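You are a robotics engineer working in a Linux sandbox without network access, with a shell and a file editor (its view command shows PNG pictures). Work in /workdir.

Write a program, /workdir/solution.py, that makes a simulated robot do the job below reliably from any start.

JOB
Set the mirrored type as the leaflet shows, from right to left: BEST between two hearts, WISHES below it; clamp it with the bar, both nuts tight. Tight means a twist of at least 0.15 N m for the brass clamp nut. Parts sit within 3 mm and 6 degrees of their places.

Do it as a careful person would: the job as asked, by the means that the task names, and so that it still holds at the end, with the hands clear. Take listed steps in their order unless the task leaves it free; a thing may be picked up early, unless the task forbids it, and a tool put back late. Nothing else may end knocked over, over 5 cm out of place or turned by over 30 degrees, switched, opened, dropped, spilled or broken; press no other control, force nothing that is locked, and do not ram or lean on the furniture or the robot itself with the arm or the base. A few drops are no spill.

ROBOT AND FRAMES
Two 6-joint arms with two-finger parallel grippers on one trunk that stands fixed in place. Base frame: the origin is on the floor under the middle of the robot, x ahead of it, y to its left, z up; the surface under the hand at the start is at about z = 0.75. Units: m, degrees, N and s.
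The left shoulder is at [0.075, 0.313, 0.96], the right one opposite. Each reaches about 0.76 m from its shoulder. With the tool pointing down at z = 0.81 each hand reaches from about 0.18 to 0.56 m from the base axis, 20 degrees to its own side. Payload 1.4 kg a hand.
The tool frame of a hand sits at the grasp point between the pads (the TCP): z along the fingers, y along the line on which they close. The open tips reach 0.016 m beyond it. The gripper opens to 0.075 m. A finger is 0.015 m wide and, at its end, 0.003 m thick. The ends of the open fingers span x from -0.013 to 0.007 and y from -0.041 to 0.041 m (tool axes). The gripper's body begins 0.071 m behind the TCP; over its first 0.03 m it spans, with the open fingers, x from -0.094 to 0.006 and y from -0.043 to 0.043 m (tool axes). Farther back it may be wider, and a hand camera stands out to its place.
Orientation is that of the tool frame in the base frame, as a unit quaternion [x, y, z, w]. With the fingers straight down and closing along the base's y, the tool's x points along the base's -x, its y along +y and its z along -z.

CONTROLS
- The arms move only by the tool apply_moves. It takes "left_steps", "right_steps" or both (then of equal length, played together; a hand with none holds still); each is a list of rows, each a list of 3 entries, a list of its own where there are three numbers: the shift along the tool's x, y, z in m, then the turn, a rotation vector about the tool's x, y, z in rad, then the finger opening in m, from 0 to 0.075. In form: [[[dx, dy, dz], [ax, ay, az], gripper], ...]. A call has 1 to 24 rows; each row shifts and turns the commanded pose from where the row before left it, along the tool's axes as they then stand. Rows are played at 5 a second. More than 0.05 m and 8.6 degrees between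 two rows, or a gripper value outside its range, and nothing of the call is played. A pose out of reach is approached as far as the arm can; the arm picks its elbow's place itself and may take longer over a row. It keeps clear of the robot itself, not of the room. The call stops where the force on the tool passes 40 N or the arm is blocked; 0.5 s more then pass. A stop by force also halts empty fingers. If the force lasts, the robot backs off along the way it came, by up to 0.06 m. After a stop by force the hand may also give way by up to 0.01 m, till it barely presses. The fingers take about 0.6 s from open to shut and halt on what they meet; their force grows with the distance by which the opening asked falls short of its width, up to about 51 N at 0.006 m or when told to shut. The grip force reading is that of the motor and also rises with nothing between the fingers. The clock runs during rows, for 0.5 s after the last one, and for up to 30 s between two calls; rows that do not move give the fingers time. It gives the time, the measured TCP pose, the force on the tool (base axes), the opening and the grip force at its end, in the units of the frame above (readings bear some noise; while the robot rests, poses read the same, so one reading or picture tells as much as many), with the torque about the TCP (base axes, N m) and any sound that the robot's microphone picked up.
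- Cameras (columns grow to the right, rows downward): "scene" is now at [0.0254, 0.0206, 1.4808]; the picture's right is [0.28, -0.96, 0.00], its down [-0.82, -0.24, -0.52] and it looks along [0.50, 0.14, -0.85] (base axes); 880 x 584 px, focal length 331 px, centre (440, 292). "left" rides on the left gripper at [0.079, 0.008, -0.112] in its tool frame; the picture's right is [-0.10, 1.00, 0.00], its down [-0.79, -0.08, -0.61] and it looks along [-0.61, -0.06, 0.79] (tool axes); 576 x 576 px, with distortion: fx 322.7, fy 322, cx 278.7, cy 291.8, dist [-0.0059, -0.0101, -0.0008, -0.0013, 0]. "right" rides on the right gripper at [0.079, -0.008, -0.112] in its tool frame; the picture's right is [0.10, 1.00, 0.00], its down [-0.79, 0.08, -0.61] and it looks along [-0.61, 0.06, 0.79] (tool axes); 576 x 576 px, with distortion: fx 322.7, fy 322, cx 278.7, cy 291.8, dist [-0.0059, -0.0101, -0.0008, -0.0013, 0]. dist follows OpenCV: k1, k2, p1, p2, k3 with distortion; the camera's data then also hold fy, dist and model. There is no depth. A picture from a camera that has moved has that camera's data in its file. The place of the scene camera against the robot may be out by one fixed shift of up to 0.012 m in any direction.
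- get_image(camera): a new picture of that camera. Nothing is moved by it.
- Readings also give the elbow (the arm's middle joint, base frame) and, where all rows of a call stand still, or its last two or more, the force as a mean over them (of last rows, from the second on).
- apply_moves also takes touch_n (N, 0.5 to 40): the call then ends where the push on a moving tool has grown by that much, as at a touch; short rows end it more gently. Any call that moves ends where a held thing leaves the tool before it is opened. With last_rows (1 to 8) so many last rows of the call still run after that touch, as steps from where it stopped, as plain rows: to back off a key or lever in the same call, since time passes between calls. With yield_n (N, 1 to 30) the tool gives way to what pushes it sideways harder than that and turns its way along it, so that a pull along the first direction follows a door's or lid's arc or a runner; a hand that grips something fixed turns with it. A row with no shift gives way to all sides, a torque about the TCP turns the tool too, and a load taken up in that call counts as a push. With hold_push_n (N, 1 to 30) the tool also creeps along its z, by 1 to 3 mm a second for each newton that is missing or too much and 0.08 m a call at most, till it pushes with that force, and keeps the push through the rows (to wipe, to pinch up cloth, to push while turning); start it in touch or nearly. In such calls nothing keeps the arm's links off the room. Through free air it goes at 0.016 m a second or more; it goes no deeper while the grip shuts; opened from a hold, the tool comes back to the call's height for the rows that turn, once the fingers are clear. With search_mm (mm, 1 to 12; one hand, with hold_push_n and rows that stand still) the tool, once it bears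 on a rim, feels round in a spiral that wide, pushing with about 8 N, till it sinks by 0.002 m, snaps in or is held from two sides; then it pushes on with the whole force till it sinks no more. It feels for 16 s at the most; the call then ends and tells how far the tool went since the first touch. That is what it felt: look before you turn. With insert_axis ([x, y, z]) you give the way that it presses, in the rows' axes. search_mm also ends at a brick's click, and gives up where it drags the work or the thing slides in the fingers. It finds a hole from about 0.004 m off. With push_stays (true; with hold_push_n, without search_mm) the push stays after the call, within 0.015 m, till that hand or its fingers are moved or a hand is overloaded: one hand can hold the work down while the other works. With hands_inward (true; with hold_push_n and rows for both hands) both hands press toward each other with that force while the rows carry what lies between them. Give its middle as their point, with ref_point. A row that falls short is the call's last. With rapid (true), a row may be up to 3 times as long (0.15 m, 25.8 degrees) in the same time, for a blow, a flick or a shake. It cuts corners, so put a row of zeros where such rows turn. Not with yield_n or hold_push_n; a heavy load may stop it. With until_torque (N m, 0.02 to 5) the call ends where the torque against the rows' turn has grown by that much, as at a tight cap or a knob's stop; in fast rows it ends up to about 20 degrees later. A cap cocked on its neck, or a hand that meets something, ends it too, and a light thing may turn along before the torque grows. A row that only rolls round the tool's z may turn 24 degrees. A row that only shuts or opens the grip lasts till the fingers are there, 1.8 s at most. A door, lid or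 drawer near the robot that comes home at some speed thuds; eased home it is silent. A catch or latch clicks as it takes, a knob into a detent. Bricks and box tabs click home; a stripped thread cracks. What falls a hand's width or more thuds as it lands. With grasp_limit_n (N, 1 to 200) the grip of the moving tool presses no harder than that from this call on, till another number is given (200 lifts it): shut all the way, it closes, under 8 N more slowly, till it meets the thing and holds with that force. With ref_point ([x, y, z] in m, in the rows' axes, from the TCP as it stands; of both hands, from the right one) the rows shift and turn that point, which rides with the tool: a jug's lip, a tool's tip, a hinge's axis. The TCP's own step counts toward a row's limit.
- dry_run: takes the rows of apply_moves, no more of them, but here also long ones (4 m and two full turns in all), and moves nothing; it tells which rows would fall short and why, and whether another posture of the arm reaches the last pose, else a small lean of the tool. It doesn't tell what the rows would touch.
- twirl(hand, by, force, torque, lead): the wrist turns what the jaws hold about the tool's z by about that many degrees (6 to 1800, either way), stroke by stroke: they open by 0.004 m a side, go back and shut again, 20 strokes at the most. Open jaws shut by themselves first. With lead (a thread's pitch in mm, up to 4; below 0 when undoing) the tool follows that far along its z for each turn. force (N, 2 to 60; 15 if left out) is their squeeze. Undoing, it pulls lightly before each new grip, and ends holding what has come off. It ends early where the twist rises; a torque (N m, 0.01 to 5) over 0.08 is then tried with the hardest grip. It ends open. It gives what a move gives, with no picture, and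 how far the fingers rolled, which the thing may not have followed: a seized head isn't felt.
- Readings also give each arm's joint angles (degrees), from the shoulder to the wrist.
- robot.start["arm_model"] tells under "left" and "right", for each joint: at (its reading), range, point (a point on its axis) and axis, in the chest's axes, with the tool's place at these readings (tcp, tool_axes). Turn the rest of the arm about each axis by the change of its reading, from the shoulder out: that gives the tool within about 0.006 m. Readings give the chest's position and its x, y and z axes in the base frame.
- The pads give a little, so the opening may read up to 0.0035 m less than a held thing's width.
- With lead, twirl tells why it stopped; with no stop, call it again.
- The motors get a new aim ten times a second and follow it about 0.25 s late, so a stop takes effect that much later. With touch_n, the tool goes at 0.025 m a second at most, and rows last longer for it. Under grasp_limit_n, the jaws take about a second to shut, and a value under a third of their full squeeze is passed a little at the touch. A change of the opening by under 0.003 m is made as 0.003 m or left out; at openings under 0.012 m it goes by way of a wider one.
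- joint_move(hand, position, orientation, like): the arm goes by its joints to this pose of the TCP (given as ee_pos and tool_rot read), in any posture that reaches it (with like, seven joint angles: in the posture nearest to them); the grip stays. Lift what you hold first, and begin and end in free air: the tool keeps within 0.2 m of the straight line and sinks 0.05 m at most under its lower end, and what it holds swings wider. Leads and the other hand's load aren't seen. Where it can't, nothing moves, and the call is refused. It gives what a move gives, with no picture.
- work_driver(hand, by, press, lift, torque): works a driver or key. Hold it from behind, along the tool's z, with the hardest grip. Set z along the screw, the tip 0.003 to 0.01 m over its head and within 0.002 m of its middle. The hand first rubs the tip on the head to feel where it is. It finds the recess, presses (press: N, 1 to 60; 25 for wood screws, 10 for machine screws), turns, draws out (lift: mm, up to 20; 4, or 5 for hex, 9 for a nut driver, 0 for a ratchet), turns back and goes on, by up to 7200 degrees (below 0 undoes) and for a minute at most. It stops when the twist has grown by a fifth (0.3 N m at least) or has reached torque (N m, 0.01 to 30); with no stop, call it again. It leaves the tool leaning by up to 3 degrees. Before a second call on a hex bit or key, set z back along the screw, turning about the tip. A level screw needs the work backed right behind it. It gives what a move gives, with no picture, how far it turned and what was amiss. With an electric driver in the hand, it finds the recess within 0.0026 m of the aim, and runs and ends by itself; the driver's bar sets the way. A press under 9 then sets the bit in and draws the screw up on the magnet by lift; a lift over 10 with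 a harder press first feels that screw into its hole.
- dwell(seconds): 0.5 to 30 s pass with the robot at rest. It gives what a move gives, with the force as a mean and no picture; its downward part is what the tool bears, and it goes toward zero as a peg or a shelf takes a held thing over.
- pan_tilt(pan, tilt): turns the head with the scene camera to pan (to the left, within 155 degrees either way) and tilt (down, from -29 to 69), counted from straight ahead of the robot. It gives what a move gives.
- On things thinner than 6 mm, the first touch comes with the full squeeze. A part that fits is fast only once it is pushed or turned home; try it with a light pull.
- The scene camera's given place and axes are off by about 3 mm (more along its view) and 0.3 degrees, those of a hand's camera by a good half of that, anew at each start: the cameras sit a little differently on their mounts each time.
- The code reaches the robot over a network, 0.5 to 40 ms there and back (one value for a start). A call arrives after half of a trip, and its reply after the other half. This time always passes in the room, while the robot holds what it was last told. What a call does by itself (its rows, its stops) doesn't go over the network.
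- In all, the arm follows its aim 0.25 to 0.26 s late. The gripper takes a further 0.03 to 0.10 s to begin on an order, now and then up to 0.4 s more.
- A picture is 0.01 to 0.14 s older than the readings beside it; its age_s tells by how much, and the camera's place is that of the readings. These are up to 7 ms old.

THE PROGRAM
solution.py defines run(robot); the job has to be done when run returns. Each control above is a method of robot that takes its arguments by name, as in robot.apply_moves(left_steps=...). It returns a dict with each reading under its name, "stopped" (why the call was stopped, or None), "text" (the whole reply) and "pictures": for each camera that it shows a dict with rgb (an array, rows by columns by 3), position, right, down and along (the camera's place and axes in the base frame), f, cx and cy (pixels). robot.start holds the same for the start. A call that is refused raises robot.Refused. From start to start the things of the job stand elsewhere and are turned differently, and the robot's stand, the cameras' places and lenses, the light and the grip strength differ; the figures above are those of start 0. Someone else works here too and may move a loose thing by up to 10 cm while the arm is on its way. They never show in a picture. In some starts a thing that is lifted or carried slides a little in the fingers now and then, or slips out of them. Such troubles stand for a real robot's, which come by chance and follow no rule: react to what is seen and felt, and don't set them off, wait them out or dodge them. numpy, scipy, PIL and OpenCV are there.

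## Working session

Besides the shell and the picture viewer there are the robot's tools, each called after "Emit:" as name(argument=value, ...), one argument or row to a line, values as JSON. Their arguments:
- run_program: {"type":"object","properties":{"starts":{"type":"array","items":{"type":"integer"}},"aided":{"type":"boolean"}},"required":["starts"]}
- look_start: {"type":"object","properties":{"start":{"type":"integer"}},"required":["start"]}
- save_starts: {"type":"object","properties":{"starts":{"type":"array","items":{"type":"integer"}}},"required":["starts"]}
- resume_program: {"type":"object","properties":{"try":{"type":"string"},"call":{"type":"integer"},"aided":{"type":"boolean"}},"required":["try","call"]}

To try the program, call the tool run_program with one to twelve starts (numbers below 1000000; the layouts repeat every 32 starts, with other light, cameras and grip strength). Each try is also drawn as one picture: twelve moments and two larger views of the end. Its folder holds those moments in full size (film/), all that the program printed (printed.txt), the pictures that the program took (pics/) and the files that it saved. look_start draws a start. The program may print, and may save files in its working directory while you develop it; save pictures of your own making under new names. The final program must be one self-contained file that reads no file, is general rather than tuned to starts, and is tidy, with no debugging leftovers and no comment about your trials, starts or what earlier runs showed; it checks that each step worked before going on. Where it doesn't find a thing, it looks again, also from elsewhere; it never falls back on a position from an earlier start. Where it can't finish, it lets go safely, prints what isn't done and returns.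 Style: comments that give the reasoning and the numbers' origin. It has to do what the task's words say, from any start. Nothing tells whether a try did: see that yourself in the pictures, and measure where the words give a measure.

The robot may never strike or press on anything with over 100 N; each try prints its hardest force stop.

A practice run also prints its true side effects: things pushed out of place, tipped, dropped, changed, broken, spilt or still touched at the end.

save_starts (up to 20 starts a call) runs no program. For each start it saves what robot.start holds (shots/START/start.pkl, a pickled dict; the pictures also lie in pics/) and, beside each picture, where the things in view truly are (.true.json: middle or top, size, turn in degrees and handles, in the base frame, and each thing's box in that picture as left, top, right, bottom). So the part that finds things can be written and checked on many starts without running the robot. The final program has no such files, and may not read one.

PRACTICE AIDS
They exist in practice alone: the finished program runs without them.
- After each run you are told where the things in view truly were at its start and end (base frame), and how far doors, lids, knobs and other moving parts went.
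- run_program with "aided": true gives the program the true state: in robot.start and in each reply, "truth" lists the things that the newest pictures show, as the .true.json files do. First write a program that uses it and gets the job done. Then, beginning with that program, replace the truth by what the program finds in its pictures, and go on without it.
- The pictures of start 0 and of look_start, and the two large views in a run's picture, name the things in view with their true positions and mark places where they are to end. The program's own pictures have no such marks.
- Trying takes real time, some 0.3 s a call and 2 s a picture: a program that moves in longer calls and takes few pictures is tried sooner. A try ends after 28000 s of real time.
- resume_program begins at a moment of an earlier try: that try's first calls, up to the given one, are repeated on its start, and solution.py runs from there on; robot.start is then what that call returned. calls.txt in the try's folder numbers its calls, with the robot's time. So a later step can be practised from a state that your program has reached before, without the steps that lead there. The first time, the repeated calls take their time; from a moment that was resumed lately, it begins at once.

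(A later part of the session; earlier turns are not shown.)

```bash
cd /workdir; wc -l src/*.py
```

```text
   143 src/a_geometry.py
    73 src/b_shapes.py
   228 src/c_vision.py
    39 src/d_chase.py
   152 src/e_parts.py
    57 src/f_world.py
   260 src/g_hand.py
    57 src/h_setup.py
    41 src/i_survey.py
   257 src/j_find.py
   161 src/k_plan.py
   158 src/l_handle.py
   203 src/m_type.py
   118 src/n_bar.py
   195 src/o_nuts.py
   322 src/y_job.py
    15 src/z_run.py
  2479 total
```

```bash
cd /workdir; cat src/j_find.py; cat src/e_parts.py
```

```text
# ---------------------------------------------------------------- finding parts in pictures

REACH_PX = 4.0      # an edge this far from the model's no longer counts
BORDER = 50         # pixels round the maps, so that a shifted model may hang over


def trace(view):
    """Gives the view its sharp edges, and for 8 directions a map of the nearness (0 to 255) of one."""
    if view.nearness is not None:
        return
    weighted = view.channels[..., :2] * np.float32([1.0, 0.85])
    gx, gy = (cv2.Sobel(weighted, cv2.CV_32F, *d, scale=0.125) for d in ((1, 0), (0, 1)))
    size = np.hypot(gx, gy)
    # A shadow's slope stays when it is blurred; a real edge's falls to half.
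    sharp = size - np.hypot(cv2.GaussianBlur(gx, (0, 0), 2.0), cv2.GaussianBlur(gy, (0, 0), 2.0))
    warm = sharp[..., 1] > sharp[..., 0]
    gx, gy, sharp = (np.where(warm, a[..., 1], a[..., 0]) for a in (gx, gy, sharp))
    grain = np.median(np.abs(sharp[view.free > 0])) * np.maximum(1.0, 90 / view.smooth[..., 1])
    view.edges = (cv2.Canny((gx * 4000).astype(np.int16), (gy * 4000).astype(np.int16), 60, 120, L2gradient=True) > 0) \
        & (sharp > 0.004 + 2.0 * grain) & (view.free > 0)
    direction = np.arctan2(gy, gx) / (np.pi / 8)
    maps = []
    for k in range(8):
        far = cv2.distanceTransform((~(view.edges & (np.abs((direction - k + 4) % 8 - 4) < 1.1))).astype(np.uint8), cv2.DIST_L2, 3)
        maps.append(np.where(view.free > 0, 255 * np.maximum(0, 1 - far / REACH_PX), UNKNOWN).astype(np.uint8))
    view.nearness = np.pad(maps, ((0, 0), (BORDER, BORDER), (BORDER, BORDER)), constant_values=UNKNOWN)


UNKNOWN = 100      # what a hidden edge counts: more than bare wood, less than a match


def nearness(view, points, tangents, shifts):
    """The nearness of a like edge for each point and each shift in whole pixels."""
    px = view.project(points)
    along = view.project(points + 0.2 * MM * tangents) - px
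    bins = np.rint(np.arctan2(along[:, 1], along[:, 0]) / (np.pi / 8) + 4).astype(int) % 8
    _, h, w = view.nearness.shape
    x, y = np.clip(np.rint(px).astype(int) + BORDER, 0, [w - 1, h - 1]).T
    return view.nearness.take(((bins * h + y) * w + x)[:, None] + (shifts[:, 1] * w + shifts[:, 0]), mode="clip")


def square(reach, step):
    line = np.arange(-int(reach / step + 1e-6), int(reach / step + 1e-6) + 1) * step
    return np.stack(np.meshgrid(line, line), -1).reshape(-1, 2)


def sweep(views, kind, poses, moves):
    """How well the kind's outline fits in each of the poses, shifted by each of the moves."""
    total, count, middle = np.zeros((len(poses), len(moves))), np.zeros(len(poses)), poses[:, :3, 3].mean(0)
    for view in views:
        eyes = np.einsum("nij,ni->nj", poses[:, :3, :3], view.camera[:3, 3] - poses[:, :3, 3])
        which, edge = np.nonzero(kind.visible(kind.coarse, eyes[:, None]))
        points, tangents = (np.einsum("nij,nj->ni", poses[which, :3, :3], kind.coarse[edge, k:k + 3]) for k in (0, 3))
        shifts = np.rint(view.project(middle + moves) - view.project(middle)).astype(int)
        values = nearness(view, points + poses[which, :3, 3], tangents, shifts)
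        total += np.add.reduceat(values, np.searchsorted(which, np.arange(len(poses))), dtype=np.uint16)
        count += np.bincount(which, minlength=len(poses))
    return total / count[:, None] / 255


FACE_STEP = 0.5 * MM
FACE_LINE = (np.arange(52) - 25.5) * FACE_STEP
FACE = np.stack(np.broadcast_arrays(FACE_LINE[:, None], FACE_LINE[None, :], 14.6 * MM), -1)


def letter_template(outlines):
    sheet = np.full((42 * 8, 38 * 8), 255, np.uint8)      # 21 by 19 mm of the face, drawn 8 times as fine
    cv2.fillPoly(sheet, [np.rint(o[:, 1::-1] / FACE_STEP * 8 + [151.5, 167.5]).astype(np.int32) for o in outlines], 0)
    return cv2.GaussianBlur(cv2.resize(sheet, (38, 42), interpolation=cv2.INTER_AREA).astype(np.float32), (0, 0), 1.1)


TEMPLATES = {name: letter_template(outlines) for name, outlines in OUTLINES.items()}


def read_letter(T, views):
    """The glyph, its match (1 is perfect), the pose with the glyph the right way up, and the weight of
    the evidence; the weight is 0 where no view shows the face."""
    names, matches, weight = list(TEMPLATES), np.zeros((2, len(TEMPLATES))), 0.0
    for view in views:
        sight = apply(inv(T), view.camera[:3, 3]) - EZ * LETTER_TOP * MM
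        px = view.project(apply(T, FACE))
        if unit(sight)[2] > 0.3 and view.sees(px[8:-8, 8:-8], 1).mean() > 0.95:
            face = view.sample(view.smooth[..., 1], px)
            trust = (unit(sight)[2] * 0.2 / np.linalg.norm(sight)) ** 2
            matches += trust * np.array([[cv2.matchTemplate(image, TEMPLATES[name], cv2.TM_CCOEFF_NORMED).max() for name in names]
                                         for image in (face, face[::-1, ::-1].copy())])
            weight += trust
    turned, best = np.unravel_index(matches.argmax(), matches.shape)
    return names[best], matches.max() / max(weight, 1e-6), T @ HALF_TURN if turned else T, weight


def support(part, views):
    """How well the views bear the part out, from 0 to 1: the share of its edges that show, less the
    edges within its outline that it doesn't explain. Each view may be off by 2 pixels."""
    total, count, shifts = 0.0, 0.0, square(2, 1)
    for view in views:
        edges = part.edges(apply(inv(part.pose), view.camera[:3, 3]))
        edges = edges[view.sees(view.project(apply(part.pose, edges[:, :3])))]
        if len(edges) < 25:
            continue
        values = nearness(view, apply(part.pose, edges[:, :3]), edges[:, 3:6] @ part.pose[:3, :3].T, shifts) / 255
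        shares = np.clip(2.2 * values - 0.9, 0, 1).mean(0)
        total, count = total + shares.max() * len(edges), count + len(edges)
    return total / (count + 8)


def slid(views, T, reach=12):
    """A bar's pose, moved lengthwise by up to reach mm to where its ends fit best."""
    along = np.arange(-reach, reach + 0.1, 0.5)
    poses = np.array([T @ pose(pos=y * MM * EY) for y in along])
    return poses[np.argmax(sweep(views, Bar, poses, np.zeros((1, 3)))[:, 0] - 0.0005 * np.abs(along))]


def refine(part, views, sigma=loose(3, 8), radii=(4, 3, 2)):
    """Fits the part's pose, reads a block's letter, and returns the support."""
    prior = part.pose
    part.pose = fit_pose(views, part.edges, part.pose, sigma, radii)[0]
    if isinstance(part, Bar):
        part.pose = fit_pose(views, part.edges, slid(views, part.pose), sigma, (3, 2))[0]
    if isinstance(part, Block):
        glyph, match, T, weight = read_letter(part.pose, views)
        if weight > max(0.1, 1.2 * part.evidence) and match > 0.7:
            part.glyph, part.evidence = glyph, weight
            part.pose = fit_pose(views, part.edges, T, sigma, (3, 2), prior=prior @ inv(part.pose) @ T)[0]
        elif weight > 0.5 and match < 0.7:
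            return support(part, views) - 0.15
    return support(part, views)


def plain_floor(world, point):
    """The floor's height, or None where a part could lean on a step."""
    floors = world.floor(point + square(0.012, 0.012) @ [EX, EY])
    return None if np.ptp(floors) else floors[0]


def settled(part, world):
    """The part's pose, made to lie exactly in a stance that it is near. A nut's tilt may show 15
    degrees off, so it counts only beside a step."""
    T = part.pose.copy()
    within = 20 if isinstance(part, Nut) and plain_floor(world, T[:3, 3]) else 8
    for (stance, _), mirror in itertools.product(part.stances, SIGNS):
        level = stance[2] * (mirror if isinstance(part, Nut) else [*mirror[:2], 1])
        if T[2, :3] @ level > np.cos(np.radians(within)):
            T[:3, :3] = T[:3, :3] @ rotation(np.cross(level, T[2, :3]))
    if isinstance(part, Nut):      # it looks the same in any turn about its axis, so x is made level
        x = unit(np.cross(EZ, T[:3, 2]) + 1e-3 * T[:3, 0] * [1, 1, 0])
        T[:3, :3] = np.stack([x, np.cross(T[:3, 2], x), T[:3, 2]], 1)
    return T


def resting(kind, R, spot, floor):
    return pose(R, [spot[0], spot[1], floor - (kind.hull @ R[2]).min()])


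def resting_poses(kind, world, spot, reach, step=10):
    """How a part of this kind can lie near the spot: flat, or leaning on an edge."""
    x, y, _ = apply(inv(world.chase), spot)
    beyond = {(-1, 0): -0.065 - x, (1, 0): x - 0.125, (0, 1): y - 0.33, (0, -1): -0.33 - y}
    floors = [(z, np.eye(3)) for z in np.unique(world.floor(spot + square(0.7 * reach, 0.7 * reach) @ [EX, EY]))]
    for out, gap in beyond.items():
        if gap == max(beyond.values()) and abs(gap - 0.012) < reach:
            axis = world.chase[:3, :3] @ np.cross(EZ, [*out, 0])
            floors += [(DESK_Z, about(axis, tilt)) for tilt in ((23,) if kind is Block else (25, 47))]
    if (np.abs([x, y]) < CHASE_HALF).all():      # with one edge in a pocket, or on the type
        floors += [(CHASE_Z - 5 * MM, world.chase[:3, :3] @ about(sign * axis, 20) @ world.chase[:3, :3].T)
                   for axis in (EX, EY) for sign in (1, -1)]
    poses = []
    for (z, lean), (stance, period) in itertools.product(floors, kind.stances):
        for yaw in range(0, max(period, 1), step):
            R = lean @ about(EZ, yaw) @ stance
            poses.append(resting(kind, R, spot, z))
    return np.array(poses)


def showing(views, spot, most=4):
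    """The views that show the spot's surroundings, the most complete and nearest first."""
    around = spot + np.column_stack([square(0.02, 0.01), np.zeros(25)])
    seen = [(view.sees(view.project(around)).mean(), np.linalg.norm(view.camera[:3, 3] - spot), view) for view in views]
    return [view for share, away, view in sorted(seen, key=lambda s: s[1] / (s[0] + 0.01) ** 2) if share > 0.6 and away < 0.42][:most]


def warmth(part, views):
    """The colour that the part shows. Wood and brass are warm; patterns in the carpet or the paper aren't."""
    inner = apply(part.pose, 0.7 * part.hull)
    return np.median([np.percentile(np.log(view.sample(view.smooth, view.project(inner))) @ MIX[:, 1], 60) for view in views])


def identify(views, world, spot, kinds=(Block, Nut), reach=0.018):
    """The part that fits best near the spot, and its support."""
    views, best = showing(views, spot), (0.0, None)
    moves = np.column_stack([square(reach, 2 * MM), np.zeros(len(square(reach, 2 * MM)))])
    for kind in kinds if views else ():
        poses = resting_poses(kind, world, spot, reach)
        scores = sweep(views, kind, poses, moves)
        tried = []
        for k in np.argsort(-scores.max(1)):
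            T = shifted(poses[k], moves[scores[k].argmax()])
            if scores[k].max() < max(0.42, scores.max() - 0.1) or len(tried) == (6 if kind is Block else 2):
                break
            if all(min(angle(T, other), angle(T @ HALF_TURN, other)) > 13 or distance(T, other) > 6 * MM for other in tried):
                tried.append(T)
                part = kind(T)
                part.screens = world.type_boxes
                merit = refine(part, views) * (warmth(part, views) > kind.warmth)
                best = max(best, (merit, part), key=lambda b: b[0])
    return best


def clutter(view, world, parts):
    """The length of unexplained edge per area round each pixel, in 1/pixel."""
    trace(view)
    clean = view.without(world.scenery)
    # The chase is grey but for its arrow, so what is warmer in colour there lies on it.
    top = view.without(placed(world.chase, [box((-44, -124, -1), (44, 124, 0))]), 0).free < view.free
    if top.any():
        warm = np.log(view.smooth[top]) @ MIX[:, 1]
        top[top] = warm > np.percentile(warm, 10) + 0.4
        clean.free |= cv2.dilate(top.astype(np.uint8), np.ones((7, 7), np.uint8)) & view.free
        clean.hide(apply(world.chase, ARROW), 6)
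    for part in parts:
        clean.hide(apply(part.pose, part.hull), 5)
    for line in world.lines:
        local = apply(inv(view.camera), line)
        cv2.polylines(clean.free, [np.rint(view.pixels(local[local[:, 2] > 0.03])).astype(np.int32)], False, 0, 9)
    return cv2.GaussianBlur((view.edges * clean.free).astype(np.float32), (0, 0), 11)


def discover(views, world, spots, log=None):
    """Adds to the world the parts that the views show near these spots."""
    cells = np.unique(np.rint((spots[:, None, :2] + square(0.02, 0.004)).reshape(-1, 2) / 0.004), axis=0) * 0.004
    cells = cells @ [EX, EY]
    cells = cells[apply(inv(world.chase), cells)[:, 0] > DESK_FRONT + 0.008]
    cells[:, 2] = np.maximum(world.floor(cells) + 0.009, DESK_Z + 0.018)
    pixels = [view.project(cells) for view in views]
    ranges = np.array([np.linalg.norm(cells - view.camera[:3, 3], axis=1) for view in views])
    seen = np.array([view.sees(px, 10) for view, px in zip(views, pixels)]) & (ranges < 0.42)
    untried, found, busy = np.ones(len(cells), bool), [], None
    for _ in range(40):
        if busy is None:
            busy = np.array([view.sample(clutter(view, world, world.parts), px) * view.focal[0] for view, px in zip(views, pixels)])
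            busy = (np.sqrt(busy / ranges * MM) * seen).sum(0) ** 2 / (seen.sum(0) + 0.2) ** 2
        best = np.argmax(busy * untried)
        if busy[best] * untried[best] < 0.03:
            break
        merit, part = identify(views, world, cells[best])
        apart = part is not None and all(distance(part.pose, other.pose) > 0.016 for other in world.parts)
        if log is not None: log.append((busy[best], cells[best], merit, part, apart))
        if merit > 0.55 and apart:
            part.pose = settled(part, world)
            lying = resting(part, part.pose[:3, :3], part.pose[:3, 3], plain_floor(world, part.pose[:3, 3]) or 0.0)
            part.pose = lying if distance(lying, part.pose) < 4.5 * MM else part.pose
            part.merit = merit - 0.1 * sum(distance(part.pose, doubt) < 0.012 for doubt in world.doubts)
            world.parts.append(part)
            found.append(part)
            busy = None
        untried &= np.linalg.norm(cells - cells[best], axis=1) > 0.014
    return found
# ---------------------------------------------------------------- the loose parts
# Sizes (mm) were fitted to close pictures. A block's frame lies in its middle: z toward the letter,
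# x the letter's up. Its foot sticks out along x, and the bar clamps it there.

FOOT_TOP, BODY_TOP, LETTER_TOP, FOOT_HALF, BODY_HALF, WIDTH_HALF = -7, 14.1, 15, 14.9, 11, 10

# The mirrored letters as traced from above, "right,up" in mm; further outlines are holes.
LETTERS = {
    "heart": ["0,5 -2,6.8 -4.5,7.6 -7.2,6.3 -8.65,3.35 -7.8,.4 0,-7.6 7.8,.4 8.65,3.35 7.2,6.3 4.5,7.6 2,6.8"],
    "B": ["8.2,9.4 -2,9.4 -5.4,8.3 -6.9,6.2 -7.1,4 -6.3,2.1 -4.4,.6 -7,-.9 -8.2,-3.3 -8.1,-5.5 -7,-7.4 -5,-8.7 "
          "-2.2,-9.4 8.2,-9.4", "4.4,1.8 -.8,1.8 -2.7,2.5 -3.3,4.2 -2.8,5.9 -1,6.6 4.4,6.6",
          "4.4,-6.6 -1.6,-6.6 -3.6,-5.8 -4.4,-3.8 -3.7,-1.8 -1.8,-1 4.4,-1"],
    "E": ["7.7,9.4 -7.1,9.4 -7.1,6.6 3.8,6.6 3.8,1.6 -6.3,1.6 -6.3,-1.3 3.8,-1.3 3.8,-6.6 -7.7,-6.6 -7.7,-9.4 7.7,-9.4"],
    "S": ["-1.5,9.4 -4.2,8.8 -6.4,7.1 -7.3,4.9 -3.8,4.4 -2.1,6.4 .9,6.8 2.8,6.2 3.6,4.4 2.5,2.7 -3.9,1 -6.3,-.4 "
          "-7.8,-3 -7.4,-6.2 -5.7,-8.1 -3.2,-9.2 1.9,-9.4 5,-8.5 7,-6.8 8,-4.6 4.4,-4 2.6,-6.3 -.6,-6.7 -3.3,-5.8 "
          "-4.1,-3.9 -2.6,-2 3.2,-.5 5.6,.7 7.2,3.3 6.8,6.6 5.1,8.3 2.3,9.3"],
    "T": ["8.1,9.4 -8.1,9.4 -8.1,6.6 -1.9,6.6 -1.9,-9.4 1.9,-9.4 1.9,6.6 8.1,6.6"],
    "W": ["-8.8,9.4 -5.4,-9.4 -2.4,-9.4 0,4.5 2.4,-9.4 5.4,-9.4 8.8,9.4 6.2,9.4 3.8,-4.5 1.3,9.4 -1.3,9.4 -3.8,-4.5 "
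          "-6.2,9.4"],
    "I": ["1.9,9.4 -1.9,9.4 -1.9,-9.4 1.9,-9.4"],
    "H": ["-4.2,9.4 -8,9.4 -8,-9.4 -4.2,-9.4 -4.2,-1.25 4.2,-1.25 4.2,-9.4 8,-9.4 8,9.4 4.2,9.4 4.2,1.9 -4.2,1.9"],
    "A": ["2.2,9.4 -2.2,9.4 -8.8,-9.4 -5.2,-9.4 -3.6,-4.6 3.6,-4.6 5.2,-9.4 8.8,-9.4", "0,6 2.5,-1.7 -2.5,-1.7"],
    "F": ["6.9,9.4 -7,9.4 -7,6.5 3.1,6.5 3.1,.4 -6.7,.4 -6.7,-2.5 3.1,-2.5 3.1,-9.4 6.9,-9.4"],
    "N": ["8,9.4 3.6,9.4 -4.6,-4.4 -4.6,9.4 -8,9.4 -8,-9.4 -3.5,-9.4 4.6,4.6 4.6,-9.4 8,-9.4"],
}
OUTLINES = {name: [np.array([[float(up), -float(right), LETTER_TOP] for right, up in (p.split(",") for p in text.split())]) * MM
                   for text in texts] for name, texts in LETTERS.items()}
LETTER_EDGES = {name: np.concatenate([edge_points(outline, DARKER, 2 * MM) for outline in outlines])
                for name, outlines in OUTLINES.items()}
HALF_TURN = pose(about(EZ, 180))


def ring(radius, z, count, kind=ANY):
    turn = np.arange(count) * 2 * np.pi / count
    c, s, flat = np.cos(turn), np.sin(turn), 0 * turn
    return np.column_stack([c * radius * MM, s * radius * MM, flat + z * MM, np.sign(z) * -s, np.sign(z) * c, flat, flat + kind])


def block_outline(step):
    profile = [(FOOT_HALF, -15), (FOOT_HALF, FOOT_TOP), (BODY_HALF, FOOT_TOP), (BODY_HALF, BODY_TOP)]
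    profile += [(-x, z) for x, z in reversed(profile)]
    ends = np.array([[(x, y, z) for x, z in profile] for y in (-WIDTH_HALF, WIDTH_HALF)]) * MM
    return np.concatenate([edge_points(end, ANY, step, trim=0.8 * MM) for end in ends]
                          + [edge_points(pair, ANY, step, False, 1 * MM) for pair in zip(*ends)])


# Two faces that the fingers can take: the closing line, the faces' middle and distance, the lean about
# that line from which the part safely falls into its first stance, how far beside the middle the
# fingers may lie, and the cost of a poor hold.
Jaw = collections.namedtuple("Jaw", "closing middle width lean aside cost")


class Part:
    """A loose thing. Its kind gives
    shape, hull:  its boxes and its outermost points;
    fine, coarse: its edges;
    warmth:       the least log(red / blue) that it shows under any light;
    stances:      how it can lie, each with the turn after which it looks the same;
    jaws, depths: where it is gripped, and how far the fingertips pass a jaw's middle, the best first;
    asides, tips: how far they lie beside it, and by how much the closing line may be tipped."""

    glyph, evidence, merit, home = None, 0.0, 1.0, False
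    asides, tips = (0, 3, -3), (0,)
    screens = ()      # boxes that may hide some of it

    def __init__(self, T):
        self.pose = T

    @property
    def boxes(self):
        return placed(self.pose, self.shape)

    @property
    def name(self):
        return (self.glyph + " " if self.glyph else "") + type(self).__name__.lower()

    @classmethod
    def visible(cls, edges, eye):
        return in_sight(edges[:, :3], eye, cls.shape)

    def own_edges(self, eye):
        return self.fine[self.visible(self.fine, eye)]

    def edges(self, eye):
        """Those that show to an eye at this place in the part's frame."""
        own = self.own_edges(eye)
        return own[in_sight(own[:, :3], eye, placed(inv(self.pose), self.screens))] if self.screens else own


class Block(Part):
    shape = [box((-FOOT_HALF, -WIDTH_HALF, -15), (FOOT_HALF, WIDTH_HALF, FOOT_TOP)),
             box((-BODY_HALF, -WIDTH_HALF, -15), (BODY_HALF, WIDTH_HALF, BODY_TOP))]
    hull = corners(shape)
    fine, coarse, warmth = block_outline(2 * MM), block_outline(4.5 * MM), 0.25
    # Upright, on its T-shaped side, on its front (leaning on foot and top edge), on its letter.
    stances = [(np.eye(3), 180), (about(EX, 90), 360), (about(EY, 100.4), 360), (about(EX, 180), 180)]
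    # It tips over at 35 degrees about x and at 46 about y.
    jaws = [Jaw(EX, 3.6 * EZ, 22, 20, 9, 0), Jaw(EY, 0 * EZ, 20, 30, 3, 0), Jaw(EZ, 0 * EZ, 30, 0, 3, 0.5),
            Jaw(EX, -11 * EZ, 29.8, 20, 3, 0.4)]
    depths, asides = (7, 3, 0), (0, 3, -3, 6, -6, -9)

    def own_edges(self, eye):
        own = super().own_edges(eye)
        if self.glyph is None or unit(eye - EZ * LETTER_TOP * MM)[2] < 0.3:
            return own
        # The letter is raised and dark all over: on the camera's side its outline is that of its base.
        letter = LETTER_EDGES[self.glyph].copy()
        letter[(np.cross(letter[:, 3:6], EZ) * (eye - letter[:, :3])).sum(1) > 0, 2] = BODY_TOP * MM
        # The face's own rim is so close to the letter that the two would be mistaken from afar.
        return np.concatenate([own[(own[:, 2] < (BODY_TOP - 0.1) * MM) | (np.linalg.norm(eye) < 0.165)], letter])


class Nut(Part):
    """A knurled disc, 24 by 10 mm less its bevels, with its axis along z. Four boxes stand in for it."""
    shape = [(pose(about(EZ, turn)), np.array([11.1, 4.6, 5]) * MM) for turn in (0, 45, 90, 135)]
    hull = np.concatenate([ring(12, z, 24)[:, :3] for z in (-5, 5)])
    fine = np.concatenate([ring(11.1, z, 36) for z in (-4.6, 4.6)] + [ring(3.1, z, 12, DARKER) for z in (-5, 5)])
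    coarse, warmth = fine[::2], 0.8
    stances = [(np.eye(3), 0), (about(EX, 90), 180)]
    jaws, depths = [Jaw(about(EZ, turn) @ EX, 0 * EZ, 24, 40, 3, 0) for turn in range(0, 180, 15)], (3, 1, -1)
    rise = 0.0      # mm that the fingers keep higher when they turn it, after they have met the bar

    @classmethod
    def visible(cls, edges, eye):
        way = unit(eye - edges[:, :3])
        from_side = (way[..., :2] * unit(edges[:, :2])).sum(-1) > 0
        return (way[..., 2] * np.sign(edges[:, 2]) > 0.15) | (from_side & (edges[:, 6] == ANY))


BAR_GRIP = 92      # from the bar's middle; the fingers have room only beyond the rows' ends, at 70
OTHER_END = pose(about(EZ, 180), [0, -2 * BAR_GRIP * MM, 0])


def bar_outline():
    """Only the rounded ends tell where the bar lies lengthwise, so their points lie closer. The holes
    are left out, as their two rims are mistaken for each other."""
    end = np.array([(9.45, 116.7), (8.6, 118.8), (6.45, 119.7), (-6.45, 119.7), (-8.6, 118.8), (-9.45, 116.7)])
    edges = []
    for sign, z in itertools.product((1, -1), (-3.8, 3.8)):
        rim = np.column_stack([sign * np.vstack([end, -end[0]]) - [0, BAR_GRIP], np.full(7, z)]) * MM
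        edges += [edge_points(rim[:6], ANY, 1 * MM, False), edge_points(rim[5:], ANY, 4 * MM, False)]
    return np.concatenate(edges)


class Bar(Part):
    """240 by 19 by 8 mm, less its bevels. Its frame lies where it is gripped, y toward the nearer end."""
    shape = [box((-9.45, -119.7 - BAR_GRIP, -3.8), (9.45, 119.7 - BAR_GRIP, 3.8))]
    hull = np.array([(x, y - BAR_GRIP, z) for x in (-10, 10) for y in range(-120, 121, 10) for z in (-4, 4)]) * MM
    fine = coarse = bar_outline()
    stances = [(np.eye(3), 360)]
    # It may lie so far ahead that only a hand that leans forward reaches it.
    jaws, depths, asides, tips = [Jaw(EX, 0 * EZ, 19.2, 0, 0, 0)], (4, 2), (0,), (0, 4, -4, 8, -8, 12, -12, 16, -16, 20, -20)
```

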